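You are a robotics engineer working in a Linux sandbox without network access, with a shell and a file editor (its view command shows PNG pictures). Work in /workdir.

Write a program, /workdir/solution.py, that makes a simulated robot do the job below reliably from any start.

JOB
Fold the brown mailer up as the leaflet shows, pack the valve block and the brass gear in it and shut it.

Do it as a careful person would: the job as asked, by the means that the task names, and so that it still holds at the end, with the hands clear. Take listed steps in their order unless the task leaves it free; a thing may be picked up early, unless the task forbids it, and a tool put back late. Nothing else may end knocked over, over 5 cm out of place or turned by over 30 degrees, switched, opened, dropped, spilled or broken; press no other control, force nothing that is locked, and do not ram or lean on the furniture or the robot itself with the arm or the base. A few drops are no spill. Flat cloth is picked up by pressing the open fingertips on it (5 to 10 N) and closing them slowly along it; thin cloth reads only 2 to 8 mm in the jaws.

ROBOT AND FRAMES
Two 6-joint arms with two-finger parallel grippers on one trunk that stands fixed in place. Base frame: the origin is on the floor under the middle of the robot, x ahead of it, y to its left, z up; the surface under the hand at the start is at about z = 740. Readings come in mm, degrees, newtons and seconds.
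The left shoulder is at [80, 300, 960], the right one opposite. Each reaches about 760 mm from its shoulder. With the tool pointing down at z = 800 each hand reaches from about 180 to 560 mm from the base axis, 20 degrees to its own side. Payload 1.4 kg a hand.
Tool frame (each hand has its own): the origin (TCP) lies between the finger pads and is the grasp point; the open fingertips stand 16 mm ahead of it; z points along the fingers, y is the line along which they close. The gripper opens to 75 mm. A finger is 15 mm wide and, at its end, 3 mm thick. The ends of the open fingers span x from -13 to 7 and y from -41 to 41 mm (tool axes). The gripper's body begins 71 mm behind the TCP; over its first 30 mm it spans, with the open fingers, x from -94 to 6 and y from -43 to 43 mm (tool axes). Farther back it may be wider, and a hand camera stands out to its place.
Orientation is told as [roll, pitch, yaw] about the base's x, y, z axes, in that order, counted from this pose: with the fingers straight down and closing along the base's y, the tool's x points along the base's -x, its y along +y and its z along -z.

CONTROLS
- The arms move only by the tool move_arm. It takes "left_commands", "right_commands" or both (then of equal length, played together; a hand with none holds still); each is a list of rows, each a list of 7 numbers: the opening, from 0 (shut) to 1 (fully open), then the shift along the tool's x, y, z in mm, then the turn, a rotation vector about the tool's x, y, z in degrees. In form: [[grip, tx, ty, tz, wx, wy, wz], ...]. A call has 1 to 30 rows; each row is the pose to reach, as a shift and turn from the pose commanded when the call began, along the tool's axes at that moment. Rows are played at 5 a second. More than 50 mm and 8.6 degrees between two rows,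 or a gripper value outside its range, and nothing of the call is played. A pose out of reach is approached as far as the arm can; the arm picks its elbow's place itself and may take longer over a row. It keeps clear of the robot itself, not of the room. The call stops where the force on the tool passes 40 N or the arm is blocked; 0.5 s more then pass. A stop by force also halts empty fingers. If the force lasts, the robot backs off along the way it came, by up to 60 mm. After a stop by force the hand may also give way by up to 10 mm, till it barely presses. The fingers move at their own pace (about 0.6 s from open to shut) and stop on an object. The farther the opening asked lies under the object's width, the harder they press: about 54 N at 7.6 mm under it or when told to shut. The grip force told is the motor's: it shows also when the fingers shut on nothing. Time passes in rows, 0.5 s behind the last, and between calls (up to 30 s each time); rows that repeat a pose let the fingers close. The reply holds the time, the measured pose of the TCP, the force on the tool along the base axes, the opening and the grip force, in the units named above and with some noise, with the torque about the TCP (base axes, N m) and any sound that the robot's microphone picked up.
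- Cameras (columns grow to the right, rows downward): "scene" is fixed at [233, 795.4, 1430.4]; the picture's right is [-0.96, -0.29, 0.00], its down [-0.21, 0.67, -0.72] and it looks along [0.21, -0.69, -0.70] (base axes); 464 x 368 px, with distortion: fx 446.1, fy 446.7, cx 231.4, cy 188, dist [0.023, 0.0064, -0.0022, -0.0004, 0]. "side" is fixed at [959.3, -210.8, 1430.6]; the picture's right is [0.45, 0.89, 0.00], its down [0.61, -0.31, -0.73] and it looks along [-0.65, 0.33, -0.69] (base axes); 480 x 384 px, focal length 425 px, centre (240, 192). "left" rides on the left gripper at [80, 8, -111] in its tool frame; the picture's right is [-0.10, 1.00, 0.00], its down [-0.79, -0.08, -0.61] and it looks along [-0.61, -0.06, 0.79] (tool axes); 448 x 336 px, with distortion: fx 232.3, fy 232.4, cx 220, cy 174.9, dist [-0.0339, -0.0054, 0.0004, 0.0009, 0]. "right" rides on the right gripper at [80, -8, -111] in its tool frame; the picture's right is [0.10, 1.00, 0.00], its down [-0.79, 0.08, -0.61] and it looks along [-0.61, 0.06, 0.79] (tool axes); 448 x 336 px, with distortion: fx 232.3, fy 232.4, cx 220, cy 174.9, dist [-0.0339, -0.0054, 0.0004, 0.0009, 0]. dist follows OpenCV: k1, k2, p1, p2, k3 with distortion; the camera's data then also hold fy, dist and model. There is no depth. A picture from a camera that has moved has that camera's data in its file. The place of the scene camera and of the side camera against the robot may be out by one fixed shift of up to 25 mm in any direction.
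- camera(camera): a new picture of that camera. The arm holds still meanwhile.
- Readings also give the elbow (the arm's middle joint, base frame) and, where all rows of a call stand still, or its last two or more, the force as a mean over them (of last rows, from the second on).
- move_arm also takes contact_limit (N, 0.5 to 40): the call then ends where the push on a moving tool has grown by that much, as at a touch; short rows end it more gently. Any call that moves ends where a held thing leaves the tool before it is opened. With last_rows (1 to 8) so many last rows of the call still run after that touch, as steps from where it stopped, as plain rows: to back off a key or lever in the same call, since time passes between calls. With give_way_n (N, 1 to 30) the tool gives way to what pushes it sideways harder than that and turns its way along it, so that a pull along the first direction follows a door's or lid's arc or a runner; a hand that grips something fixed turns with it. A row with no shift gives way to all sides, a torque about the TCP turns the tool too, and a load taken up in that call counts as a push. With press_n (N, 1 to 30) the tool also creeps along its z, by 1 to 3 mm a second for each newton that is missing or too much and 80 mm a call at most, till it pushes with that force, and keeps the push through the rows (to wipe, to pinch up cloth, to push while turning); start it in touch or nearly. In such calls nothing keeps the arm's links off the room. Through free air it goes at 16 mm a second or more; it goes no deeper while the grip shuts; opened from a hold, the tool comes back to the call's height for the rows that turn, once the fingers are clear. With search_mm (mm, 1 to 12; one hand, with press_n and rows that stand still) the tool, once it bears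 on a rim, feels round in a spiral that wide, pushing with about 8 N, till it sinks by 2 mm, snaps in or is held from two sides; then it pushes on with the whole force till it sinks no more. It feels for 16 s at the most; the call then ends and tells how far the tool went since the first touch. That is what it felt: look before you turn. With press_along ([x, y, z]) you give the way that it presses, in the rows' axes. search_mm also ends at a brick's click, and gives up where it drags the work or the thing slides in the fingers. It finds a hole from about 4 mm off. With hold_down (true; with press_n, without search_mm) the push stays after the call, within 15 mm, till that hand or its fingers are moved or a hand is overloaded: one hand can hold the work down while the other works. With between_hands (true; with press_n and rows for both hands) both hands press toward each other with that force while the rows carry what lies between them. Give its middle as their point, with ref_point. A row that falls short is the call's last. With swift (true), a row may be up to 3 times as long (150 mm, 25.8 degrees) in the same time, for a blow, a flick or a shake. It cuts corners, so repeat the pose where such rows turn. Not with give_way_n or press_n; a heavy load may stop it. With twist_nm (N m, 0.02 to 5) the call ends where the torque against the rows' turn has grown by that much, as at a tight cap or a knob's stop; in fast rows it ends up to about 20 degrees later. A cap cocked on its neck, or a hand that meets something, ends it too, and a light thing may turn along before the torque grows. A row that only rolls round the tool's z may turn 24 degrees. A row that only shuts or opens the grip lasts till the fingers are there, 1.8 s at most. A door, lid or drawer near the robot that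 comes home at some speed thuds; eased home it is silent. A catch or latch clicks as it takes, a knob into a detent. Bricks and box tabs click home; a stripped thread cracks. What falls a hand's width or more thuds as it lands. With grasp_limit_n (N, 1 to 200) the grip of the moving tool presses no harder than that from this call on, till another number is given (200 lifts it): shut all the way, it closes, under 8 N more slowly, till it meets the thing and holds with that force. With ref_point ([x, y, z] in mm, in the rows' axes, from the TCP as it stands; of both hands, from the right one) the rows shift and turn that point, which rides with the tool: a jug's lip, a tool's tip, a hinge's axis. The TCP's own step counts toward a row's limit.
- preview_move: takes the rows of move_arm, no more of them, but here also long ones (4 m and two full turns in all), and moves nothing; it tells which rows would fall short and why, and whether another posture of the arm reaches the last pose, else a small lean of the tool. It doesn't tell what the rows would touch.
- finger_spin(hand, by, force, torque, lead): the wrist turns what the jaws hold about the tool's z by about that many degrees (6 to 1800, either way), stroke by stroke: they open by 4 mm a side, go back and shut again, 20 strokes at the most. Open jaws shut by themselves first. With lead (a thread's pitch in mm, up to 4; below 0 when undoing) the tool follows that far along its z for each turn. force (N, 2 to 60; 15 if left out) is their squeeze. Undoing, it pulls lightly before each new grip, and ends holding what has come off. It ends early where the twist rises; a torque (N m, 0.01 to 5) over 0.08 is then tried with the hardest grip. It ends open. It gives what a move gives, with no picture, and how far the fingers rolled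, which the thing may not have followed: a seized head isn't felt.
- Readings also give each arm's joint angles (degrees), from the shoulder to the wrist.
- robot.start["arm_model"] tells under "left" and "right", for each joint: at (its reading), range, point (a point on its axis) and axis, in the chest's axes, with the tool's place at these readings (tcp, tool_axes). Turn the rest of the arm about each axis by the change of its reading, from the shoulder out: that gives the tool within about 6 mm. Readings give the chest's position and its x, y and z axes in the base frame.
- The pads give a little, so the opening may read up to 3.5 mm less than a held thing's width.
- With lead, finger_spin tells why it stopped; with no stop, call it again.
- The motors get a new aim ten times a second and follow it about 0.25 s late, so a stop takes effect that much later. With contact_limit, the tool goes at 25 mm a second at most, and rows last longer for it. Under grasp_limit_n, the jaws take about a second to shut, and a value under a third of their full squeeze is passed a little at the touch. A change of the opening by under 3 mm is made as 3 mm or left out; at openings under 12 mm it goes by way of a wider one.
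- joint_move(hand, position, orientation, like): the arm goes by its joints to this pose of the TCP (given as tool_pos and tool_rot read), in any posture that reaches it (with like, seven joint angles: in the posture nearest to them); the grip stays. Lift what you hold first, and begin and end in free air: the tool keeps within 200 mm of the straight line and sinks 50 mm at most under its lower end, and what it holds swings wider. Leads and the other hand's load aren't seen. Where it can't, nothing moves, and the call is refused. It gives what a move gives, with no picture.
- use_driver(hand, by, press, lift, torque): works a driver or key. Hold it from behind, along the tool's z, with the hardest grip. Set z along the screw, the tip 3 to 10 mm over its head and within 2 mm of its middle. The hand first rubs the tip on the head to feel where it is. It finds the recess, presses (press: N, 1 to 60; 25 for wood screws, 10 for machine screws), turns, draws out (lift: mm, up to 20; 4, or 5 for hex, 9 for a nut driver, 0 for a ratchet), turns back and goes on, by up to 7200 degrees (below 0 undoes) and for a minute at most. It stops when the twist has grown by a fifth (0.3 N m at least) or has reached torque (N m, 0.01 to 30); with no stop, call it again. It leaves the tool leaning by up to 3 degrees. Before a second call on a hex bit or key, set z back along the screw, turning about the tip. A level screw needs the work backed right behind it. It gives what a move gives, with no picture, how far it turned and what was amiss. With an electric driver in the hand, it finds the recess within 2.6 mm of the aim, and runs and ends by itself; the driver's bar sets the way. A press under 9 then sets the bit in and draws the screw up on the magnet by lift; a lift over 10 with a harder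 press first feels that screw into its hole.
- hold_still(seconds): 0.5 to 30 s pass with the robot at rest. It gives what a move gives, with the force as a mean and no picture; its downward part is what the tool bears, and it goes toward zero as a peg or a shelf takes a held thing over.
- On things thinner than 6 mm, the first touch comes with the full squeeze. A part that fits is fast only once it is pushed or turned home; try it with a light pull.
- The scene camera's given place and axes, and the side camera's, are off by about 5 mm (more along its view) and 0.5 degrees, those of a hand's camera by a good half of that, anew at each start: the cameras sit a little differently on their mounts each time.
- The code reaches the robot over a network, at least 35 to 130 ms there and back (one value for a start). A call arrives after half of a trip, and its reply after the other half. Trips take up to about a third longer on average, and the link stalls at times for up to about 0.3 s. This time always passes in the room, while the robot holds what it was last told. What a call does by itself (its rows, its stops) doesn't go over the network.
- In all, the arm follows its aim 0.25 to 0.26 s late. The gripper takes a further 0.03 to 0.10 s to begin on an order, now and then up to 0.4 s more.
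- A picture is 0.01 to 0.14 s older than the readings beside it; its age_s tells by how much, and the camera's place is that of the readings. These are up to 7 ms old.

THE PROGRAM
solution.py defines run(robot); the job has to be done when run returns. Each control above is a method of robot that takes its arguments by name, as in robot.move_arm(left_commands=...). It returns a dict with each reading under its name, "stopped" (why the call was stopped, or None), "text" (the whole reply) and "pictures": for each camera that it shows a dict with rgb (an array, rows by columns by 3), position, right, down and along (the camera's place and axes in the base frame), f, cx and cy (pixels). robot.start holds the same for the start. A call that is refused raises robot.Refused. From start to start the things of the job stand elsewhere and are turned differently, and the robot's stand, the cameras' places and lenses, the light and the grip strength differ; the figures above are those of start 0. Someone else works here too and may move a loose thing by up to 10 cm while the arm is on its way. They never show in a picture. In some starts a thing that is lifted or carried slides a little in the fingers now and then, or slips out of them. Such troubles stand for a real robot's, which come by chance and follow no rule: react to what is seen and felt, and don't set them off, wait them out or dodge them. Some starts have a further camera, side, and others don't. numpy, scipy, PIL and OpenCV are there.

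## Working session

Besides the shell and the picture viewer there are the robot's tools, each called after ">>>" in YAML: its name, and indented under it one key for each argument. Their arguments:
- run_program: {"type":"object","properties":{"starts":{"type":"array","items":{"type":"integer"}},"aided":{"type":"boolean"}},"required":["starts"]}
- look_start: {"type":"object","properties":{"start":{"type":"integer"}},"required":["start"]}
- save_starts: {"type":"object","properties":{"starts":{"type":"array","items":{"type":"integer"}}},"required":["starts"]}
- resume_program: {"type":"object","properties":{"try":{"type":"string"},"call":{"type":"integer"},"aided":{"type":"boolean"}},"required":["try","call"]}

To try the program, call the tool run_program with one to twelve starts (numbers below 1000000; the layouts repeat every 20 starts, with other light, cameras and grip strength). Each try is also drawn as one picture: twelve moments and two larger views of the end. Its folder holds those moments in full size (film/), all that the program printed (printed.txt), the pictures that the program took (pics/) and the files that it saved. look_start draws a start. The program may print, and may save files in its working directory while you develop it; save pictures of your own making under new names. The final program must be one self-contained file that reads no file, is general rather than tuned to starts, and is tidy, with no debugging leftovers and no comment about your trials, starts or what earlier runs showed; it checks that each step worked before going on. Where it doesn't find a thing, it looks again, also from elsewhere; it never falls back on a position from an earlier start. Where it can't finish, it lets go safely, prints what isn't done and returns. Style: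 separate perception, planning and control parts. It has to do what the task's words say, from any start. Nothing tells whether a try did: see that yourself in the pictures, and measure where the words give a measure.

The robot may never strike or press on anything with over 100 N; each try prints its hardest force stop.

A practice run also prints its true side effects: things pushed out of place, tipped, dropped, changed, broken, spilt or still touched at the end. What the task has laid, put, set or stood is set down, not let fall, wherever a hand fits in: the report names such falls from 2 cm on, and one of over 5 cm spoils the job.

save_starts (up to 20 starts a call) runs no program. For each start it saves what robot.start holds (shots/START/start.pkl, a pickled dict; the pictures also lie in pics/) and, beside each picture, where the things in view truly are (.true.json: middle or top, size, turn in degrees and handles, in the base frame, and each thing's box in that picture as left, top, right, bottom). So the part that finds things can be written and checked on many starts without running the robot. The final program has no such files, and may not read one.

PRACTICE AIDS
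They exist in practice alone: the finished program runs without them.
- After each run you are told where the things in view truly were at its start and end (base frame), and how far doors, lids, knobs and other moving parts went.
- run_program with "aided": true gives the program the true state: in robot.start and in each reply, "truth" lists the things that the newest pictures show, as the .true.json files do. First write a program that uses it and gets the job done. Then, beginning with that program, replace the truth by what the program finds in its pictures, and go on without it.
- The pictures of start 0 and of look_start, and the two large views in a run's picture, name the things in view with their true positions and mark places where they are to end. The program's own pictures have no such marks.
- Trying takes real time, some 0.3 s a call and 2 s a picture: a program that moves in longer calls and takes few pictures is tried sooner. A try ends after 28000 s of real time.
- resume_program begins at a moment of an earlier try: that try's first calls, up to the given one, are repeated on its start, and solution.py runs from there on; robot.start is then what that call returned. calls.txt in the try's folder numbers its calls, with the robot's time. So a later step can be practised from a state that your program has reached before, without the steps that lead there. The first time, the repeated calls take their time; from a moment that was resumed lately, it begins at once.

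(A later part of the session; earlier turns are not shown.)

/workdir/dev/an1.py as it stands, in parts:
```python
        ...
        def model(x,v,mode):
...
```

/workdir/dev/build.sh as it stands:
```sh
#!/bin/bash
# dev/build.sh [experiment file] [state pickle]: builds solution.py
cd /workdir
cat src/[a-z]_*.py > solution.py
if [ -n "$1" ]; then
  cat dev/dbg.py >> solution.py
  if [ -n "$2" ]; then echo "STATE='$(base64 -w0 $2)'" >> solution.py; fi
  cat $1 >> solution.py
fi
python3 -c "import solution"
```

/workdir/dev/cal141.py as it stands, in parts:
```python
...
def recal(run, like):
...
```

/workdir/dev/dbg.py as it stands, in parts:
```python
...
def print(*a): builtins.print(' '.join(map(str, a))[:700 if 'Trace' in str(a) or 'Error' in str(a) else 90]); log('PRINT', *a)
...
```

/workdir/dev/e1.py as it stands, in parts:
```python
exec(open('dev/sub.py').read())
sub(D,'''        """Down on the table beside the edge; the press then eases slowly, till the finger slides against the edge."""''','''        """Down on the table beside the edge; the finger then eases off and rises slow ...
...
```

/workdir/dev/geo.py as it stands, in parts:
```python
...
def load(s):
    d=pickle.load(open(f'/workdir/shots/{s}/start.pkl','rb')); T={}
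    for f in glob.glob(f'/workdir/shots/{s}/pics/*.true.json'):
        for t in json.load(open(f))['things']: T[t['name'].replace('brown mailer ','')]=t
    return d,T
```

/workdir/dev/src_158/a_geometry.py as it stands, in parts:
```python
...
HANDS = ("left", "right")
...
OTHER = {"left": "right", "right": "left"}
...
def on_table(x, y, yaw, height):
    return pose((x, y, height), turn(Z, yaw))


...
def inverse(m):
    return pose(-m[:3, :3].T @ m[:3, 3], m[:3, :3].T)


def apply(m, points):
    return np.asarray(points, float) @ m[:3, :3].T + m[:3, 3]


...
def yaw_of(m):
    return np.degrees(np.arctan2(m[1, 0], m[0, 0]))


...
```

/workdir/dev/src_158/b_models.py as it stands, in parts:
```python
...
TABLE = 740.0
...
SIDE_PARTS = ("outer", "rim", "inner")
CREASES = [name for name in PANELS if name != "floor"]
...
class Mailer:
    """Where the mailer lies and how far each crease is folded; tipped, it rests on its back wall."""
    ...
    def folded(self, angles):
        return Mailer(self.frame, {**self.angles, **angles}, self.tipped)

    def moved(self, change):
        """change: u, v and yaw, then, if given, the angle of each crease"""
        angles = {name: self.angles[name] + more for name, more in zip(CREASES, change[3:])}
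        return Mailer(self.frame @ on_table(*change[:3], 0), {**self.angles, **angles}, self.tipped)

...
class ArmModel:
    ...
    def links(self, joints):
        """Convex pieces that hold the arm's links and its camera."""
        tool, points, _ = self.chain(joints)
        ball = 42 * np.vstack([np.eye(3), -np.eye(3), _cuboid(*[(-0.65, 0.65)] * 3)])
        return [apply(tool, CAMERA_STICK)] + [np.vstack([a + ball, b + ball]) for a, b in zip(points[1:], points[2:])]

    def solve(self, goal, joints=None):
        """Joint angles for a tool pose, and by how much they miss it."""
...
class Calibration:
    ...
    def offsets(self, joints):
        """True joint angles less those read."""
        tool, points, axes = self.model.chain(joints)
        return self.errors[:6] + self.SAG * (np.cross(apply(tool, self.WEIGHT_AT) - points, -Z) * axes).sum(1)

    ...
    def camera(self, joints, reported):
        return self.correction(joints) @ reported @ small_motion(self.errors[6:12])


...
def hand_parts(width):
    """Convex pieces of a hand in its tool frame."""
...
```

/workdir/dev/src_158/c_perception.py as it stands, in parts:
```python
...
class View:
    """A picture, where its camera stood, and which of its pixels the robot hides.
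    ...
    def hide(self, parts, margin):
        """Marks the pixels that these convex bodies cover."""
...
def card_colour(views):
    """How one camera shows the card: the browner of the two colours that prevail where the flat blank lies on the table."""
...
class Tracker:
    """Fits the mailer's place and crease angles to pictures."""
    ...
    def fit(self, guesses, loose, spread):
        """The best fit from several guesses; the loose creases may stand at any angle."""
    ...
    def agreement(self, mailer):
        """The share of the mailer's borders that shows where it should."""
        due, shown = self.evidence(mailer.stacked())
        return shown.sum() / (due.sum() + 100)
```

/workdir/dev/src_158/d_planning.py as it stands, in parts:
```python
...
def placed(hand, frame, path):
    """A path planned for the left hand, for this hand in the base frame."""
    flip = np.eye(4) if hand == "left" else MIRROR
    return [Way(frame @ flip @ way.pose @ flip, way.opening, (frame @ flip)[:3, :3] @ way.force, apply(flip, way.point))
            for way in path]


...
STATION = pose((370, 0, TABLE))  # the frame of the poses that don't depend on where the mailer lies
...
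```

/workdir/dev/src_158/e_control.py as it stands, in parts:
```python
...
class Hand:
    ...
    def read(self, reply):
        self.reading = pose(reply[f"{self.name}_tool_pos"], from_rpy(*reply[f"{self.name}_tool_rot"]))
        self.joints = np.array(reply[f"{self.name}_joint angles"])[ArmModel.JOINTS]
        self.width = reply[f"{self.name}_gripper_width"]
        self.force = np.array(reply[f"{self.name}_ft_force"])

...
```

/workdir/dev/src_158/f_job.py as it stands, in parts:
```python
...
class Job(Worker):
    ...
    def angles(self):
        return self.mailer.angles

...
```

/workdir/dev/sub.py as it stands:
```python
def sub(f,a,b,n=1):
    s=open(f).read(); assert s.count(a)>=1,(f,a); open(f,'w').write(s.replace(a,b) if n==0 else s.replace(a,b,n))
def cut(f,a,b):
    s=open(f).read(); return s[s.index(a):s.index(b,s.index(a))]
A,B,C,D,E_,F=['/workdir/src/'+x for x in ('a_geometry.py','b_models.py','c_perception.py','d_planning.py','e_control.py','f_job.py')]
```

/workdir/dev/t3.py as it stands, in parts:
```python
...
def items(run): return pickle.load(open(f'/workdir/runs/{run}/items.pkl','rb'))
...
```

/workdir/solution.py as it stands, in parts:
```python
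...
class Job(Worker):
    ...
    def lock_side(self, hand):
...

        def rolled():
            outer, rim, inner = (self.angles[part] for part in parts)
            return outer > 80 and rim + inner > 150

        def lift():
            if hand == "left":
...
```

```bash
cd /workdir && cat > dev/tb9.py <<'EOF'
__name__='x'
import sys
args=sys.argv[1:]; sys.argv=sys.argv[:1]
exec(open('/workdir/dev/cal141.py').read())
run='158_start165'
job, cals, frame, S, kept = recal(run, '126_start85')
col={h:card_colour([s.view for s in S if s.view.hand==h]) for h in HANDS}
def looks(names):
    out=[]
    for n,w in zip(names,[w for w in LOOKOUTS for _ in (0,1)]):
        f=f'/workdir/runs/{run}/pics/{n}.png'; j=json.load(open(f[:-4]+'.json')); j['rgb']=cv2.imread(f)[...,::-1].copy(); hand=n.split('_')[1]
        v=View(j,hand,None,col[hand])
        for h in (hand,OTHER[hand]):
            H=job.body[h]; p=placed(h,STATION,[w])[0].pose; c=cals[h]
            q=H.model.solve(inverse(c.base)@p,H.model.middle)[0]; q=q-c.offsets(q)
            if h==hand: v.joints=q; v.pose=c.camera(q,v.reported)
            parts=[apply(p,part) for part in hand_parts(0)]
            v.hide(parts[:-1] if h==hand else parts+H.model.links(q),6)
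        out.append(v)
    return out
parts=[f'left {p}' for p in SIDE_PARTS]
m=Mailer(on_table(380,0,0,TABLE),{**dict.fromkeys(parts+['back','front'],90),**{f'{h} {w} ear':85 for h in HANDS for w in ('back','front')}})
bent=[k for k,v in m.angles.items() if v]
spread={n:6.0 if n in bent else 1.0 for n in CREASES}
loose=parts+['back']
for names in (('355_left','356_right','358_left','359_right'),('364_left','365_right','367_left','368_right'),('372_left','373_right','375_left','376_right'),('381_left','382_right','384_left','385_right')):
    T=Tracker(looks(names))
    if loose:
        m0=Mailer(T.fit([m],[],spread).frame,m.angles)
        rng=np.random.default_rng(0)
        for k in range(6):
            g=m0.moved(rng.normal(0,1,3)*(4,4,1)).folded({f'{h} {w} ear':rng.uniform(72,90) for h in HANDS for w in ('back','front')}); f=T.fit([g],loose,spread); print('  ',{k:round(v) for k,v in f.angles.items() if k in bent})
        m=m0
    m=T.fit([m],loose,spread); loose=[]
    print(m.frame[:2,3].round(),round(yaw_of(m.frame),1),{k:round(v) for k,v in m.angles.items() if k in bent},round(T.agreement(m),2))
EOF
python3 dev/tb9.py; grep -h "SEE" runs/1[0-4]*/log.txt | grep -E "\b(lr|li|lo|rr|ri|ro):-?[0-9]+/(8[7-9]|9[0-2])" | sed 's/.*err//' | grep -oE "\b(lr|li|lo|rr|ri|ro):-?[0-9]+/[0-9]+( (lr|li|rr|ri):-?[0-9]+/[0-9]+)*" | sort | uniq -c | sort -k2 | awk '{$1=""; printf "%s;", $0}' | cut -c1-4000
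```

```text
   {'front': 89, 'back': 89, 'left front ear': 80, 'left back ear': 78, 'left outer': 88, 'left rim': 77, 'left inner': 114, 'right front ear': 88, 'right back ear': 89}
   {'front': 89, 'back': 88, 'left front ear': 78, 'left back ear': 85, 'left outer': 88, 'left rim': 78, 'left inner': 113, 'right front ear': 88, 'right back ear': 89}
   {'front': 89, 'back': 89, 'left front ear': 78, 'left back ear': 78, 'left outer': 88, 'left rim': 78, 'left inner': 113, 'right front ear': 88, 'right back ear': 89}
   {'front': 89, 'back': 89, 'left front ear': 78, 'left back ear': 78, 'left outer': 88, 'left rim': 77, 'left inner': 114, 'right front ear': 88, 'right back ear': 89}
   {'front': 89, 'back': 88, 'left front ear': 78, 'left back ear': 78, 'left outer': 88, 'left rim': 78, 'left inner': 113, 'right front ear': 88, 'right back ear': 89}
   {'front': 89, 'back': 89, 'left front ear': 78, 'left back ear': 89, 'left outer': 89, 'left rim': 69, 'left inner': 48, 'right front ear': 86, 'right back ear': 87}
[383.  -0.] -0.4 {'front': 89, 'back': 89, 'left front ear': 79, 'left back ear': 85, 'left outer': 89, 'left rim': 90, 'left inner': 100, 'right front ear': 88, 'right back ear': 89} 0.58
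[382.   0.] -0.6 {'front': 89, 'back': 89, 'left front ear': 79, 'left back ear': 85, 'left outer': 88, 'left rim': 82, 'left inner': 108, 'right front ear': 88, 'right back ear': 89} 0.59
[383.  -0.] -0.4 {'front': 89, 'back': 89, 'left front ear': 78, 'left back ear': 86, 'left outer': 88, 'left rim': 77, 'left inner': 114, 'right front ear': 89, 'right back ear': 89} 0.56
[383.  -0.] -0.4 {'front': 89, 'back': 88, 'left front ear': 78, 'left back ear': 86, 'left outer': 88, 'left rim': 75, 'left inner': 116, 'right front ear': 88, 'right back ear': 89} 0.59
 li:102/89; li:103/88; li:103/90; li:105/89; li:108/92; li:53/89; li:63/89; li:67/90; li:68/89; li:69/90; li:72/90; li:75/90; li:95/89; li:95/90; li:96/89; li:96/90; li:97/89; li:97/90; lo:100/90 lr:128/89 li:53/90; lo:85/90; lo:85/90 lr:74/88 li:119/91; lo:85/90 ri:88/99; lo:85/90 rr:84/80 ri:88/99; lo:85/90 rr:86/81 ri:87/98; lo:86/90; lo:86/90 rr:84/80 ri:88/99; lo:94/90; lo:94/90 lr:100/90 li:59/89; lo:94/90 lr:100/90 li:61/89; lo:94/90 lr:101/90 li:62/89; lo:94/90 lr:102/90 li:60/89; lo:94/90 lr:104/90 li:49/90; lo:94/90 lr:104/90 li:61/89; lo:94/90 lr:104/90 li:63/90; lo:94/90 lr:106/89 li:80/90; lo:94/90 lr:108/90 li:51/90; lo:94/90 lr:116/90 li:52/90; lo:94/90 lr:73/90; lo:94/90 lr:84/90; lo:94/90 lr:97/90 li:61/89; lo:95/90 lr:108/90 li:69/89; lo:95/90 lr:112/89 li:73/90; lo:96/90 lr:117/90 li:66/90; lo:96/90 lr:117/90 li:67/90; lo:96/90 lr:118/89 li:65/90; lo:96/90 lr:119/90 li:66/90; lo:96/90 lr:129/89 li:53/90; lo:97/90 lr:122/89 li:61/90; lo:97/90 lr:124/89 li:59/90; lo:97/90 lr:127/89 li:55/90; lo:97/90 lr:127/90 li:54/90; lo:99/90 lr:126/90 li:58/90; lr:100/88; lr:101/88; lr:101/91 li:77/89; lr:102/90 li:48/90; lr:102/90 li:49/90; lr:102/91 li:80/90; lr:103/91 li:77/89; lr:104/90; lr:104/90 li:52/90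; lr:104/91 li:77/89; lr:105/88 li:81/91; lr:105/90 li:64/90; lr:106/90 li:60/90; lr:107/90 li:84/90; lr:107/91 li:79/88; lr:107/91 li:82/89; lr:108/90 li:71/90; lr:108/91 li:74/89; lr:109/90 li:59/90; lr:110/91 li:72/90; lr:112/90 li:62/89; lr:112/91 li:76/88; lr:112/91 li:76/89; lr:114/91 li:75/88; lr:118/90 li:70/90; lr:60/89 li:83/90; lr:61/89 li:83/90; lr:61/89 li:86/90; lr:62/89 li:83/90; lr:64/88 li:120/93; lr:64/90 li:79/90; lr:64/90 li:80/90; lr:64/91 li:80/88; lr:65/89; lr:65/89 li:86/90; lr:65/90 li:126/90; lr:65/90 li:128/90; lr:65/90 li:81/90; lr:65/90 li:83/90; lr:66/89; lr:66/89 li:86/90; lr:66/90 li:83/90; lr:66/91 li:83/88; lr:67/88 li:96/91; lr:67/89 li:97/90; lr:67/90; lr:67/90 li:122/90; lr:67/90 li:124/90; lr:67/90 li:83/90; lr:67/90 li:99/90; lr:67/91 li:79/88; lr:68/88 li:125/91; lr:68/88 li:126/91; lr:68/89 li:77/90; lr:68/90; lr:68/90 li:79/90; lr:68/92 li:109/88; lr:69/88 li:124/91; lr:69/89 li:83/90; lr:69/90 li:121/90; lr:69/90 li:122/90; lr:69/90 li:124/90; lr:69/90 li:76/90; lr:69/90 li:81/90; lr:69/90 li:98/90; lr:69/91 li:76/88; lr:70/88 li:102/91; lr:70/88 li:112/93; lr:70/88 li:123/91; lr:70/90; lr:70/90 li:120/89; lr:70/90 li:120/90; lr:70/90 li:85/90; lr:70/91; lr:70/91 li:100/88; lr:70/91 li:108/89; lr:70/91 li:113/90; lr:71/88 li:122/91; lr:71/89 li:120/90; lr:71/90 li:117/89; lr:71/90 li:117/90; lr:71/90 li:119/90; lr:71/90 li:120/90; lr:71/90 li:80/90; lr:71/90 li:85/90; lr:71/90 li:97/90; lr:71/90 li:99/90; lr:71/91 li:118/90; lr:72/88 li:119/91; lr:72/89; lr:72/89 li:118/90; lr:72/89 li:119/90; lr:72/89 li:73/90; lr:72/90 li:111/90 rr:-4/1; lr:72/90 li:112/89; lr:72/90 li:116/89; lr:72/90 li:117/89; lr:72/90 li:119/89; lr:72/90 li:119/90; lr:72/90 li:120/90; lr:72/91 li:120/89; lr:72/91 li:83/88; lr:73/89 li:117/90; lr:73/89 li:75/90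; lr:73/89 li:99/90; lr:73/90 li:115/89; lr:73/90 li:116/89; lr:73/90 li:116/90; lr:73/90 li:117/89; lr:73/90 li:117/90; lr:73/90 li:82/90; lr:73/91; lr:73/91 li:118/89; lr:73/92 li:113/88; lr:74/89 li:115/90; lr:74/90 li:113/89; lr:74/90 li:114/90; lr:74/90 li:115/89; lr:74/90 li:116/89; lr:74/90 li:116/90; lr:74/90 li:70/90; lr:74/91 li:113/89; lr:74/91 li:113/90 rr:-2/3; lr:74/91 li:115/89; lr:75/89 li:114/90; lr:75/90 li:110/90; lr:75/90 li:112/89; lr:75/90 li:113/89; lr:75/90 li:113/91; lr:75/90 li:114/89; lr:75/90 li:114/90; lr:75/90 li:115/89; lr:75/90 li:115/90; lr:75/90 li:116/89; lr:75/90 li:117/89; lr:75/90 li:118/90; lr:75/90 li:75/90; lr:75/91 li:108/90; lr:75/91 li:113/89; lr:75/91 li:114/90; lr:75/91 li:115/88; lr:75/91 li:115/89; lr:75/91 li:116/88; lr:75/91 li:116/89; lr:76/87 li:108/92; lr:76/89 li:114/90; lr:76/90 li:110/89; lr:76/90 li:111/89; lr:76/90 li:112/89; lr:76/90 li:113/89; lr:76/90 li:114/90; lr:76/91; lr:76/91 li:111/
```

```bash
cd /workdir && python3 - <<'EOF'
import glob,re,collections
n=collections.Counter()
for f in sorted(glob.glob('runs/*/log.txt')):
    if int(f[5:8])<85: continue
    side=None; clicked=False
    for l in open(f):
        if l.startswith('==='):
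            side={'8':'l','9':'r'}.get(l.split()[1]); clicked=False
        elif side and 'click' in l: clicked=True
        elif side and ' SEE' in l:
            true,err=l.split('| err'); T={k:int(v) for k,v in re.findall(r'(\w+)=(-?\d+)',true)}
            boxed='F' not in T and 'B' not in T
            t=[T.get(side+k,90 if boxed else 0) for k in 'ori']
            E={k:int(v) for k,v in re.findall(r'(\w+):(-?\d+)/',err)}
            s=[E.get(side+k,v) for k,v in zip('ori',t)]
            locked=t[0]>86 and abs(t[1]+t[2]-180)<6
            key=('click' if clicked else 'none','locked' if locked else 'open','outer>80' if s[0]>80 else 'outer low','sum>150' if s[1]+s[2]>150 else 'sum low')
            n[key]+=1
            if clicked!=locked or (locked and (s[0]<=80 or s[1]+s[2]<=150)): print(f[5:-8],side,key,t,s)
for k,v in sorted(n.items()): print(v,k)
EOF
```

```text
091_start2 l ('none', 'locked', 'outer>80', 'sum>150') [90, 76, 103] [90, 62, 112]
091_start2 r ('click', 'open', 'outer low', 'sum low') [0, 15, -2] [0, 15, -2]
091_start2 r ('click', 'open', 'outer low', 'sum low') [0, 15, 0] [0, 15, 0]
091_start2 r ('click', 'open', 'outer low', 'sum low') [0, 16, 0] [8, -1, 0]
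091_start2 r ('click', 'open', 'outer low', 'sum low') [12, 18, 0] [12, 18, 0]
144 ('click', 'locked', 'outer>80', 'sum>150')
4 ('click', 'open', 'outer low', 'sum low')
1 ('none', 'locked', 'outer>80', 'sum>150')
193 ('none', 'open', 'outer low', 'sum low')
```

```bash
cd /workdir && cat > /tmp/e.py <<'EOF'
exec(open('dev/sub.py').read())
sub(F, """        def rolled():
            outer, rim, inner = (self.angles[part] for part in parts)
            return outer > 80 and rim + inner > 150
""", '''        def rolled():
            """The inner wall stands in shade, so less is asked of the pictures once its tabs have clicked."""
            outer, rim, inner = (self.angles[part] for part in parts)
            return outer > 80 and rim + inner > (90 if self.body.clicked else 150)
''')
EOF
python3 /tmp/e.py && dev/build.sh && python3 dev/unused.py && cp solution.py dev/solution_159.py && cp -r src dev/src_159 && diff dev/solution_158.py solution.py; sed -n 1,30p solution.py; grep -nE "open\(|pickle|truth|TODO|sleep" solution.py; grep -n "print(" solution.py
```

```text
def run 2223
long lines 0 140
2134a2135
>             """The inner wall stands in shade, so less is asked of the pictures once its tabs have clicked."""
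2136c2137
<             return outer > 80 and rim + inner > 150
---
>             return outer > 80 and rim + inner > (90 if self.body.clicked else 150)
"""Fold a roll-end mailer, pack a valve block and a brass gear in it and shut it."""
import re
from contextlib import contextmanager, suppress
from itertools import cycle, product
from typing import NamedTuple

import cv2
import numpy as np
from scipy.optimize import least_squares, minimize
from scipy.spatial.transform import Rotation

# ======================================================================
# Geometry: poses are 4 x 4 matrices; lengths are in mm, angles in degrees
# ======================================================================

HANDS = ("left", "right")
SIDE = {"left": 1, "right": -1}
OTHER = {"left": "right", "right": "left"}
X, Y, Z = np.eye(3)
POINTING_DOWN = np.diag([-1.0, 1.0, -1.0])


def cos(a):
    return np.cos(np.radians(a))


def sin(a):
    return np.sin(np.radians(a))


1894:            print(f"{what}: {trouble}")
2233:        print(f"Stopped at: {trouble}. Not done: {', '.join(name for name, _ in steps)}.")
2237:            print(f"The hands could not be drawn back: {further}")
```

>>> run_program:
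  starts: [185,180,181,186,187,188,191,192,196,199,184,195]
  aided: false

```text
start 185: the program ran to its end; ended at 1169 s after 556 calls; force stops 0; side effects: none; picture: runs/159_start185/film.png
truly, at the start (base frame, mm): brown mailer middle [380.0, 133.0, 741.0], turned -96.0 degrees; valve block middle [459.0, 413.0, 748.0], turned 98.0 degrees; brown mailer inside top [384.0, 133.0, 743.0], turned -96.0 degrees; brass gear middle [537.0, -122.0, 748.0], turned -171.0 degrees; brown mailer left inner wall middle [402.0, 331.0, 741.0], turned to 0.0 degrees (shut 90.0, open 0.0); brown mailer left front ear middle [307.0, 262.0, 741.0], turned to -0.0 degrees (shut 90.0, open 0.0); brown mailer left wall top middle [399.0, 297.0, 741.0], turned to 0.0 degrees (shut 90.0, open 0.0); brown mailer right inner wall middle [359.0, -64.0, 741.0], turned to 0.0 degrees (shut 90.0, open 0.0); brown mailer left outer wall middle [395.0, 263.0, 741.0], turned to -0.0 degrees (shut 90.0, open 0.0); brown mailer right wall top middle [362.0, -30.0, 741.0], turned to 0.0 degrees (shut 90.0, open 0.0)
truly, at the end (base frame, mm): brown mailer middle [368.0, -5.0, 741.0], turned -86.0 degrees; valve block middle [369.0, 32.0, 751.0], turned -177.0 degrees; brown mailer inside top [372.0, -5.0, 743.0], turned -86.0 degrees; brass gear middle [367.0, -39.0, 751.0], turned 160.0 degrees; brown mailer right wall top middle [375.0, -100.0, 804.0], turned to 91.3 degrees (shut 90.0, open 0.0); brown mailer left wall top middle [361.0, 90.0, 805.0], turned to 89.5 degrees (shut 90.0, open 0.0); brown mailer right front ear middle [343.0, -103.0, 772.0], turned to 89.5 degrees (shut 90.0, open 0.0); brown mailer right outer wall middle [375.0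, -104.0, 773.0], turned to 89.6 degrees (shut 90.0, open 0.0); brown mailer right inner wall middle [375.0, -97.0, 773.0], turned to 88.1 degrees (shut 90.0, open 0.0); brown mailer right lid wing middle [375.0, -92.0, 779.0], turned to 90.0 degrees (shut 90.0, open 0.0); brown mailer left outer wall middle [361.0, 93.0, 773.0], turned to 89.6 degrees (shut 90.0, open 0.0); brown mailer left front ear middle [330.0, 87.0, 772.0], turned to 89.5 degrees (shut 90.0, open 0.0); brown mailer left inner wall middle [362.0, 86.0, 774.0], turned to 89.9 degrees (shut 90.0, open 0.0); brown mailer left lid wing middle [363.0, 81.0, 779.0], turned to 89.8 degrees (shut 90.0, open 0.0); brown mailer right back ear middle [406.0, -98.0, 771.0], turned to 89.5 degrees (shut 90.0, open 0.0); brown mailer left back ear middle [392.0, 92.0, 771.0], turned to 89.5 degrees (shut 90.0, open 0.0)
truly, parts that move: brown mailer left inner wall turns from 90 (shut) to 0 (open) degrees: 0 at the start, 0 to 107.6 on the way, 89.9 at the end; brown mailer left front ear turns from 90 (shut) to 0 (open) degrees: -0 at the start, -68.2 to 172 on the way, 89.5 at the end; brown mailer left wall top turns from 90 (shut) to 0 (open) degrees: 0 at the start, 0 to 98 on the way, 89.5 at the end; brown mailer right inner wall turns from 90 (shut) to 0 (open) degrees: 0 at the start, 0 to 107.7 on the way, 88.1 at the end; brown mailer left outer wall turns from 90 (shut) to 0 (open) degrees: -0 at the start, -0 to 90.4 on the way, 89.6 at the end; brown mailer right wall top turns from 90 (shut) to 0 (open) degrees: 0 at the start, 0 to 97 on the way, 91.3 at the end; brown mailer front wall turns from 90 (shut) to 0 (open) degrees: 0 at the start, 0 to 158.4 on the way, 89.2 at the end; brown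 mailer left back ear turns from 90 (shut) to 0 (open) degrees: 0 at the start, 0 to 158.7 on the way, 89.5 at the end
packing the brass gear: the brass gear has been moved

start 180: the program ran to its end; ended at 1075 s after 491 calls; force stops 0; side effects: none; picture: runs/159_start180/film.png
truly, at the start (base frame, mm): brown mailer middle [344.0, 93.0, 741.0], turned -69.0 degrees; valve block middle [412.0, 461.0, 748.0], turned -143.0 degrees; brown mailer inside top [348.0, 95.0, 743.0], turned -69.0 degrees; brass gear middle [374.0, -187.0, 748.0], turned -106.0 degrees; brown mailer left wall top middle [285.0, 247.0, 741.0], turned to 0.0 degrees (shut 90.0, open 0.0); brown mailer right front ear middle [306.0, -50.0, 741.0], turned to -0.0 degrees (shut 90.0, open 0.0); brown mailer left outer wall middle [297.0, 215.0, 741.0], turned to -0.0 degrees (shut 90.0, open 0.0); brown mailer left inner wall middle [273.0, 279.0, 741.0], turned to 0.0 degrees (shut 90.0, open 0.0); brown mailer left back ear middle [382.0, 236.0, 741.0], turned to 0.0 degrees (shut 90.0, open 0.0); brown mailer front wall middle [262.0, 62.0, 741.0], turned to 0.0 degrees (shut 90.0, open 0.0); brown mailer left front ear middle [220.0, 174.0, 741.0], turned to -0.0 degrees (shut 90.0, open 0.0); brown mailer right outer wall middle [391.0, -28.0, 741.0], turned to -0.0 degrees (shut 90.0, open 0.0); brown mailer right wall top middle [403.0, -61.0, 741.0], turned to 0.0 degrees (shut 90.0, open 0.0); brown mailer right inner wall middle [416.0, -93.0, 741.0], turned to 0.0 degrees (shut 90.0, open 0.0); brown mailer left lid wing middle [468.0, 259.0, 741.0], turned to 0.0 degrees (shut 90.0, open 0.0); brown mailer back wall middle [426.0, 125.0, 741.0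], turned to -0.0 degrees (shut 90.0, open 0.0)
truly, at the end (base frame, mm): brown mailer middle [356.0, 0.0, 741.0], turned -91.0 degrees; valve block middle [356.0, 36.0, 751.0], turned 179.0 degrees; brown mailer inside top [360.0, 0.0, 743.0], turned -91.0 degrees; brass gear middle [358.0, -31.0, 751.0], turned -150.0 degrees; brown mailer left wall top middle [357.0, 95.0, 805.0], turned to 89.9 degrees (shut 90.0, open 0.0); brown mailer right wall top middle [355.0, -95.0, 804.0], turned to 91.2 degrees (shut 90.0, open 0.0); brown mailer left front ear middle [325.0, 95.0, 772.0], turned to 89.5 degrees (shut 90.0, open 0.0); brown mailer left outer wall middle [357.0, 98.0, 773.0], turned to 89.6 degrees (shut 90.0, open 0.0); brown mailer right front ear middle [323.0, -95.0, 772.0], turned to 89.5 degrees (shut 90.0, open 0.0); brown mailer right outer wall middle [355.0, -99.0, 773.0], turned to 89.6 degrees (shut 90.0, open 0.0); brown mailer left inner wall middle [357.0, 91.0, 774.0], turned to 89.5 degrees (shut 90.0, open 0.0); brown mailer left lid wing middle [357.0, 86.0, 779.0], turned to 91.2 degrees (shut 90.0, open 0.0); brown mailer right lid wing middle [356.0, -87.0, 779.0], turned to 89.0 degrees (shut 90.0, open 0.0); brown mailer right inner wall middle [355.0, -91.0, 773.0], turned to 88.1 degrees (shut 90.0, open 0.0); brown mailer left back ear middle [387.0, 95.0, 771.0], turned to 89.5 degrees (shut 90.0, open 0.0); brown mailer right back ear middle [385.0, -95.0, 771.0], turned to 89.5 degrees (shut 90.0, open 0.0)
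truly, parts that move: brown mailer left wall top turns from 90 (shut) to 0 (open) degrees: 0 at the start, 0 to 98.9 on the way, 89.9 at the end; brown mailer right front ear turns from 90 (shut) to 0 (open) degrees: -0 at the start, -65.8 to 172 on the way, 89.5 at the end; brown mailer left outer wall turns from 90 (shut) to 0 (open) degrees: -0 at the start, -0 to 90.4 on the way, 89.6 at the end; brown mailer left inner wall turns from 90 (shut) to 0 (open) degrees: 0 at the start, 0 to 108.8 on the way, 89.5 at the end; brown mailer left back ear turns from 90 (shut) to 0 (open) degrees: 0 at the start, 0 to 155.4 on the way, 89.5 at the end; brown mailer front wall turns from 90 (shut) to 0 (open) degrees: 0 at the start, 0 to 157.6 on the way, 89.2 at the end; brown mailer left front ear turns from 90 (shut) to 0 (open) degrees: -0 at the start, -65.8 to 172 on the way, 89.5 at the end; brown mailer right outer wall turns from 90 (shut) to 0 (open) degrees: -0 at the start, -0.1 to 90.3 on the way, 89.6 at the end

start 181: the program ran to its end; ended at 1122 s after 523 calls; force stops 0; side effects: none; picture: runs/159_start181/film.png
truly, at the start (base frame, mm): brown mailer middle [341.0, -38.0, 741.0], turned -72.0 degrees; valve block middle [483.0, 294.0, 748.0], turned -80.0 degrees; brown mailer inside top [344.0, -37.0, 743.0], turned -72.0 degrees; brass gear middle [524.0, -240.0, 748.0], turned 171.0 degrees; brown mailer left wall top middle [290.0, 119.0, 741.0], turned to 0.0 degrees (shut 90.0, open 0.0); brown mailer left outer wall middle [301.0, 86.0, 741.0], turned to -0.0 degrees (shut 90.0, open 0.0); brown mailer left inner wall middle [279.0, 151.0, 741.0], turned to 0.0 degrees (shut 90.0, open 0.0); brown mailer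 left back ear middle [386.0, 103.0, 741.0], turned to 0.0 degrees (shut 90.0, open 0.0); brown mailer left front ear middle [221.0, 49.0, 741.0], turned to -0.0 degrees (shut 90.0, open 0.0); brown mailer left lid wing middle [473.0, 121.0, 741.0], turned to 0.0 degrees (shut 90.0, open 0.0); brown mailer back wall middle [425.0, -11.0, 741.0], turned to -0.0 degrees (shut 90.0, open 0.0); brown mailer front wall middle [257.0, -65.0, 741.0], turned to 0.0 degrees (shut 90.0, open 0.0); brown mailer lid middle [507.0, 16.0, 741.0], turned to -0.0 degrees (shut 90.0, open 0.0); brown mailer tuck flap middle [585.0, 41.0, 741.0], turned to -0.0 degrees (shut 90.0, open 0.0); brown mailer right back ear middle [460.0, -125.0, 741.0], turned to 0.0 degrees (shut 90.0, open 0.0); brown mailer right outer wall middle [381.0, -162.0, 741.0], turned to -0.0 degrees (shut 90.0, open 0.0)
truly, at the end (base frame, mm): brown mailer middle [368.0, -3.0, 741.0], turned -86.0 degrees; valve block middle [365.0, 33.0, 751.0], turned 4.0 degrees; brown mailer inside top [372.0, -3.0, 743.0], turned -86.0 degrees; brown mailer right wall top middle [376.0, -98.0, 804.0], turned to 91.0 degrees (shut 90.0, open 0.0); brown mailer left wall top middle [361.0, 92.0, 805.0], turned to 89.8 degrees (shut 90.0, open 0.0); brown mailer right outer wall middle [376.0, -101.0, 773.0], turned to 89.6 degrees (shut 90.0, open 0.0); brown mailer left outer wall middle [361.0, 95.0, 773.0], turned to 89.6 degrees (shut 90.0, open 0.0); brown mailer left front ear middle [329.0, 89.0, 772.0], turned to 89.5 degrees (shut 90.0, open 0.0); brown mailer right lid wing middle [376.0, -90.0, 779.0], turned to 89.1 degrees (shut 90.0, open 0.0); brown mailer right inner wall middle [375.0, -94.0, 773.0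], turned to 88.4 degrees (shut 90.0, open 0.0); brown mailer left inner wall middle [361.0, 88.0, 774.0], turned to 89.5 degrees (shut 90.0, open 0.0); brown mailer left lid wing middle [362.0, 84.0, 779.0], turned to 89.1 degrees (shut 90.0, open 0.0); brown mailer left back ear middle [392.0, 94.0, 771.0], turned to 89.5 degrees (shut 90.0, open 0.0); brown mailer right back ear middle [406.0, -95.0, 771.0], turned to 89.5 degrees (shut 90.0, open 0.0); brown mailer lid middle [368.0, -3.0, 802.0], turned to 91.2 degrees (shut 90.0, open 0.0); brown mailer front wall middle [311.0, -8.0, 773.0], turned to 89.2 degrees (shut 90.0, open 0.0)
truly, parts that move: brown mailer left wall top turns from 90 (shut) to 0 (open) degrees: 0 at the start, 0 to 98.1 on the way, 89.8 at the end; brown mailer left outer wall turns from 90 (shut) to 0 (open) degrees: -0 at the start, -5 to 90.4 on the way, 89.6 at the end; brown mailer left inner wall turns from 90 (shut) to 0 (open) degrees: 0 at the start, 0 to 107.3 on the way, 89.5 at the end; brown mailer left back ear turns from 90 (shut) to 0 (open) degrees: 0 at the start, 0 to 158.8 on the way, 89.5 at the end; brown mailer left front ear turns from 90 (shut) to 0 (open) degrees: -0 at the start, -71.1 to 172 on the way, 89.5 at the end; brown mailer left lid wing turns from 90 (shut) to 0 (open) degrees: 0 at the start, -1 to 169.2 on the way, 89.1 at the end; brown mailer back wall turns from 90 (shut) to 0 (open) degrees: -0 at the start, -0 to 91.2 on the way, 91.2 at the end; brown mailer front wall turns from 90 (shut) to 0 (open) degrees: 0 at the start, 0 to 159.3 on the way, 89.2 at the end
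packing the brass gear: the brass gear has been moved

start 186: the program ran to its end; ended at 1156 s after 540 calls; force stops 0; side effects: none; picture: runs/159_start186/film.png
truly, at the start (base frame, mm): brown mailer middle [320.0, -43.0, 741.0], turned -105.0 degrees; valve block middle [473.0, 177.0, 748.0], turned -116.0 degrees; brown mailer inside top [324.0, -44.0, 743.0], turned -105.0 degrees; brass gear middle [479.0, -339.0, 748.0], turned -164.0 degrees; brown mailer right inner wall middle [267.0, -235.0, 741.0], turned to 0.0 degrees (shut 90.0, open 0.0); brown mailer right wall top middle [276.0, -202.0, 741.0], turned to 0.0 degrees (shut 90.0, open 0.0); brown mailer left front ear middle [268.0, 96.0, 741.0], turned to -0.0 degrees (shut 90.0, open 0.0); brown mailer right back ear middle [372.0, -181.0, 741.0], turned to 0.0 degrees (shut 90.0, open 0.0); brown mailer right outer wall middle [286.0, -168.0, 741.0], turned to -0.0 degrees (shut 90.0, open 0.0); brown mailer front wall middle [236.0, -19.0, 741.0], turned to 0.0 degrees (shut 90.0, open 0.0); brown mailer left outer wall middle [355.0, 83.0, 741.0], turned to -0.0 degrees (shut 90.0, open 0.0); brown mailer left wall top middle [364.0, 116.0, 741.0], turned to 0.0 degrees (shut 90.0, open 0.0); brown mailer right lid wing middle [459.0, -195.0, 741.0], turned to 0.0 degrees (shut 90.0, open 0.0); brown mailer left inner wall middle [373.0, 149.0, 741.0], turned to 0.0 degrees (shut 90.0, open 0.0); brown mailer right front ear middle [205.0, -135.0, 741.0], turned to -0.0 degrees (shut 90.0, open 0.0); brown mailer left back ear middle [435.0, 50.0, 741.0], turned to 0.0 degrees (shut 90.0, open 0.0)
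truly, at the end (base frame, mm): brown mailer middle [369.0, 1.0, 741.0], turned -89.0 degrees; valve block middle [369.0, 36.0, 751.0], turned -179.0 degrees; brown mailer inside top [373.0, 1.0, 743.0], turned -89.0 degrees; brown mailer left wall top middle [368.0, 96.0, 805.0], turned to 90.0 degrees (shut 90.0, open 0.0); brown mailer right wall top middle [370.0, -94.0, 804.0], turned to 90.9 degrees (shut 90.0, open 0.0); brown mailer left front ear middle [336.0, 96.0, 772.0], turned to 89.5 degrees (shut 90.0, open 0.0); brown mailer right front ear middle [338.0, -94.0, 772.0], turned to 89.5 degrees (shut 90.0, open 0.0); brown mailer left outer wall middle [368.0, 100.0, 773.0], turned to 89.6 degrees (shut 90.0, open 0.0); brown mailer right outer wall middle [370.0, -97.0, 773.0], turned to 89.6 degrees (shut 90.0, open 0.0); brown mailer left inner wall middle [368.0, 93.0, 774.0], turned to 89.3 degrees (shut 90.0, open 0.0); brown mailer left lid wing middle [369.0, 88.0, 779.0], turned to 91.2 degrees (shut 90.0, open 0.0); brown mailer right inner wall middle [370.0, -90.0, 773.0], turned to 88.4 degrees (shut 90.0, open 0.0); brown mailer right lid wing middle [371.0, -85.0, 779.0], turned to 91.1 degrees (shut 90.0, open 0.0); brown mailer left back ear middle [399.0, 97.0, 771.0], turned to 89.5 degrees (shut 90.0, open 0.0); brown mailer right back ear middle [401.0, -94.0, 771.0], turned to 89.5 degrees (shut 90.0, open 0.0); brown mailer lid middle [369.0, 1.0, 802.0], turned to 91.1 degrees (shut 90.0, open 0.0)
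truly, parts that move: brown mailer right inner wall turns from 90 (shut) to 0 (open) degrees: 0 at the start, 0 to 107.4 on the way, 88.4 at the end; brown mailer right wall top turns from 90 (shut) to 0 (open) degrees: 0 at the start, 0 to 96.6 on the way, 90.9 at the end; brown mailer left front ear turns from 90 (shut) to 0 (open) degrees: -0 at the start, -68.5 to 172 on the way, 89.5 at the end; brown mailer right back ear turns from 90 (shut) to 0 (open) degrees: 0 at the start, -1 to 171.3 on the way, 89.5 at the end; brown mailer right outer wall turns from 90 (shut) to 0 (open) degrees: -0 at the start, -0 to 90.4 on the way, 89.6 at the end; brown mailer front wall turns from 90 (shut) to 0 (open) degrees: 0 at the start, 0 to 158.4 on the way, 89.2 at the end; brown mailer left outer wall turns from 90 (shut) to 0 (open) degrees: -0 at the start, -0 to 90.4 on the way, 89.6 at the end; brown mailer left wall top turns from 90 (shut) to 0 (open) degrees: 0 at the start, 0 to 98 on the way, 90 at the end
packing the valve block: stopped in row 6 (left hand): the held thing left the tool; the commanded pose is now the measured one

start 187: the program ran to its end; ended at 1119 s after 513 calls; force stops 0; side effects: none; picture: runs/159_start187/film.png
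truly, at the start (base frame, mm): brown mailer middle [358.0, -96.0, 741.0], turned -86.0 degrees; valve block middle [484.0, 236.0, 748.0], turned 70.0 degrees; brown mailer inside top [362.0, -96.0, 743.0], turned -86.0 degrees; brass gear middle [585.0, -321.0, 748.0], turned -124.0 degrees; brown mailer right inner wall middle [372.0, -294.0, 741.0], turned to 0.0 degrees (shut 90.0, open 0.0); brown mailer right wall top middle [370.0, -260.0, 741.0], turned to 0.0 degrees (shut 90.0, open 0.0); brown mailer right front ear middle [280.0, -221.0, 741.0], turned to -0.0 degrees (shut 90.0, open 0.0); brown mailer right outer wall middle [367.0, -225.0, 741.0], turned to -0.0 degrees (shut 90.0, open 0.0); brown mailer left inner wall middle [345.0, 103.0, 741.0], turned to 0.0 degrees (shut 90.0, open 0.0); brown mailer right back ear middle [453.0, -209.0, 741.0], turned to 0.0 degrees (shut 90.0, open 0.0); brown mailer left wall top middle [347.0, 69.0, 741.0], turned to 0.0 degrees (shut 90.0, open 0.0)
truly, at the end (base frame, mm): brown mailer middle [371.0, -4.0, 741.0], turned -86.0 degrees; valve block middle [367.0, 31.0, 751.0], turned 4.0 degrees; brown mailer inside top [375.0, -3.0, 743.0], turned -86.0 degrees; brass gear middle [368.0, -38.0, 751.0], turned -150.0 degrees; brown mailer right wall top middle [378.0, -99.0, 804.0], turned to 91.2 degrees (shut 90.0, open 0.0); brown mailer left wall top middle [364.0, 91.0, 805.0], turned to 90.1 degrees (shut 90.0, open 0.0); brown mailer right front ear middle [346.0, -101.0, 772.0], turned to 89.5 degrees (shut 90.0, open 0.0); brown mailer right outer wall middle [378.0, -102.0, 773.0], turned to 89.6 degrees (shut 90.0, open 0.0); brown mailer left outer wall middle [364.0, 95.0, 773.0],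 turned to 89.6 degrees (shut 90.0, open 0.0); brown mailer left front ear middle [332.0, 89.0, 772.0], turned to 89.5 degrees (shut 90.0, open 0.0); brown mailer right lid wing middle [378.0, -91.0, 779.0], turned to 89.2 degrees (shut 90.0, open 0.0); brown mailer right inner wall middle [378.0, -95.0, 773.0], turned to 88.1 degrees (shut 90.0, open 0.0); brown mailer left inner wall middle [364.0, 87.0, 774.0], turned to 89.2 degrees (shut 90.0, open 0.0); brown mailer left lid wing middle [365.0, 84.0, 779.0], turned to 89.1 degrees (shut 90.0, open 0.0); brown mailer left back ear middle [394.0, 93.0, 771.0], turned to 89.5 degrees (shut 90.0, open 0.0); brown mailer right back ear middle [409.0, -96.0, 771.0], turned to 89.5 degrees (shut 90.0, open 0.0)
truly, parts that move: brown mailer right inner wall turns from 90 (shut) to 0 (open) degrees: 0 at the start, 0 to 107.7 on the way, 88.1 at the end; brown mailer right wall top turns from 90 (shut) to 0 (open) degrees: 0 at the start, 0 to 97.3 on the way, 91.2 at the end; brown mailer right front ear turns from 90 (shut) to 0 (open) degrees: -0 at the start, -73.7 to 172 on the way, 89.5 at the end; brown mailer right outer wall turns from 90 (shut) to 0 (open) degrees: -0 at the start, -0 to 90.3 on the way, 89.6 at the end; brown mailer left inner wall turns from 90 (shut) to 0 (open) degrees: 0 at the start, 0 to 107.8 on the way, 89.2 at the end; brown mailer right back ear turns from 90 (shut) to 0 (open) degrees: 0 at the start, -1.2 to 169.4 on the way, 89.5 at the end; brown mailer left wall top turns from 90 (shut) to 0 (open) degrees: 0 at the start, 0 to 91.4 on the way, 90.1 at the end; brown mailer front wall turns from 90 (shut) to 0 (open) degrees: 0 at the start, 0 to 160 on the way, 89.2 at the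 end

start 188: the program ran to its end; ended at 1159 s after 536 calls; force stops 0; side effects: none; picture: runs/159_start188/film.png
truly, at the start (base frame, mm): brown mailer middle [285.0, 58.0, 741.0], turned -87.0 degrees; valve block middle [407.0, 328.0, 748.0], turned -51.0 degrees; brown mailer inside top [289.0, 58.0, 743.0], turned -87.0 degrees; brass gear middle [493.0, -237.0, 748.0], turned -172.0 degrees; brown mailer right outer wall middle [293.0, -72.0, 741.0], turned to -0.0 degrees (shut 90.0, open 0.0); brown mailer right wall top middle [295.0, -107.0, 741.0], turned to 0.0 degrees (shut 90.0, open 0.0); brown mailer right inner wall middle [297.0, -141.0, 741.0], turned to 0.0 degrees (shut 90.0, open 0.0); brown mailer right front ear middle [206.0, -67.0, 741.0], turned to -0.0 degrees (shut 90.0, open 0.0); brown mailer right back ear middle [379.0, -57.0, 741.0], turned to 0.0 degrees (shut 90.0, open 0.0); brown mailer front wall middle [198.0, 53.0, 741.0], turned to 0.0 degrees (shut 90.0, open 0.0); brown mailer back wall middle [373.0, 63.0, 741.0], turned to -0.0 degrees (shut 90.0, open 0.0); brown mailer right lid wing middle [466.0, -42.0, 741.0], turned to 0.0 degrees (shut 90.0, open 0.0); brown mailer lid middle [459.0, 68.0, 741.0], turned to -0.0 degrees (shut 90.0, open 0.0); brown mailer left inner wall middle [274.0, 257.0, 741.0], turned to 0.0 degrees (shut 90.0, open 0.0); brown mailer left front ear middle [192.0, 173.0, 741.0], turned to -0.0 degrees (shut 90.0, open 0.0); brown mailer left outer wall middle [278.0, 188.0, 741.0], turned to -0.0 degrees (shut 90.0, open 0.0)
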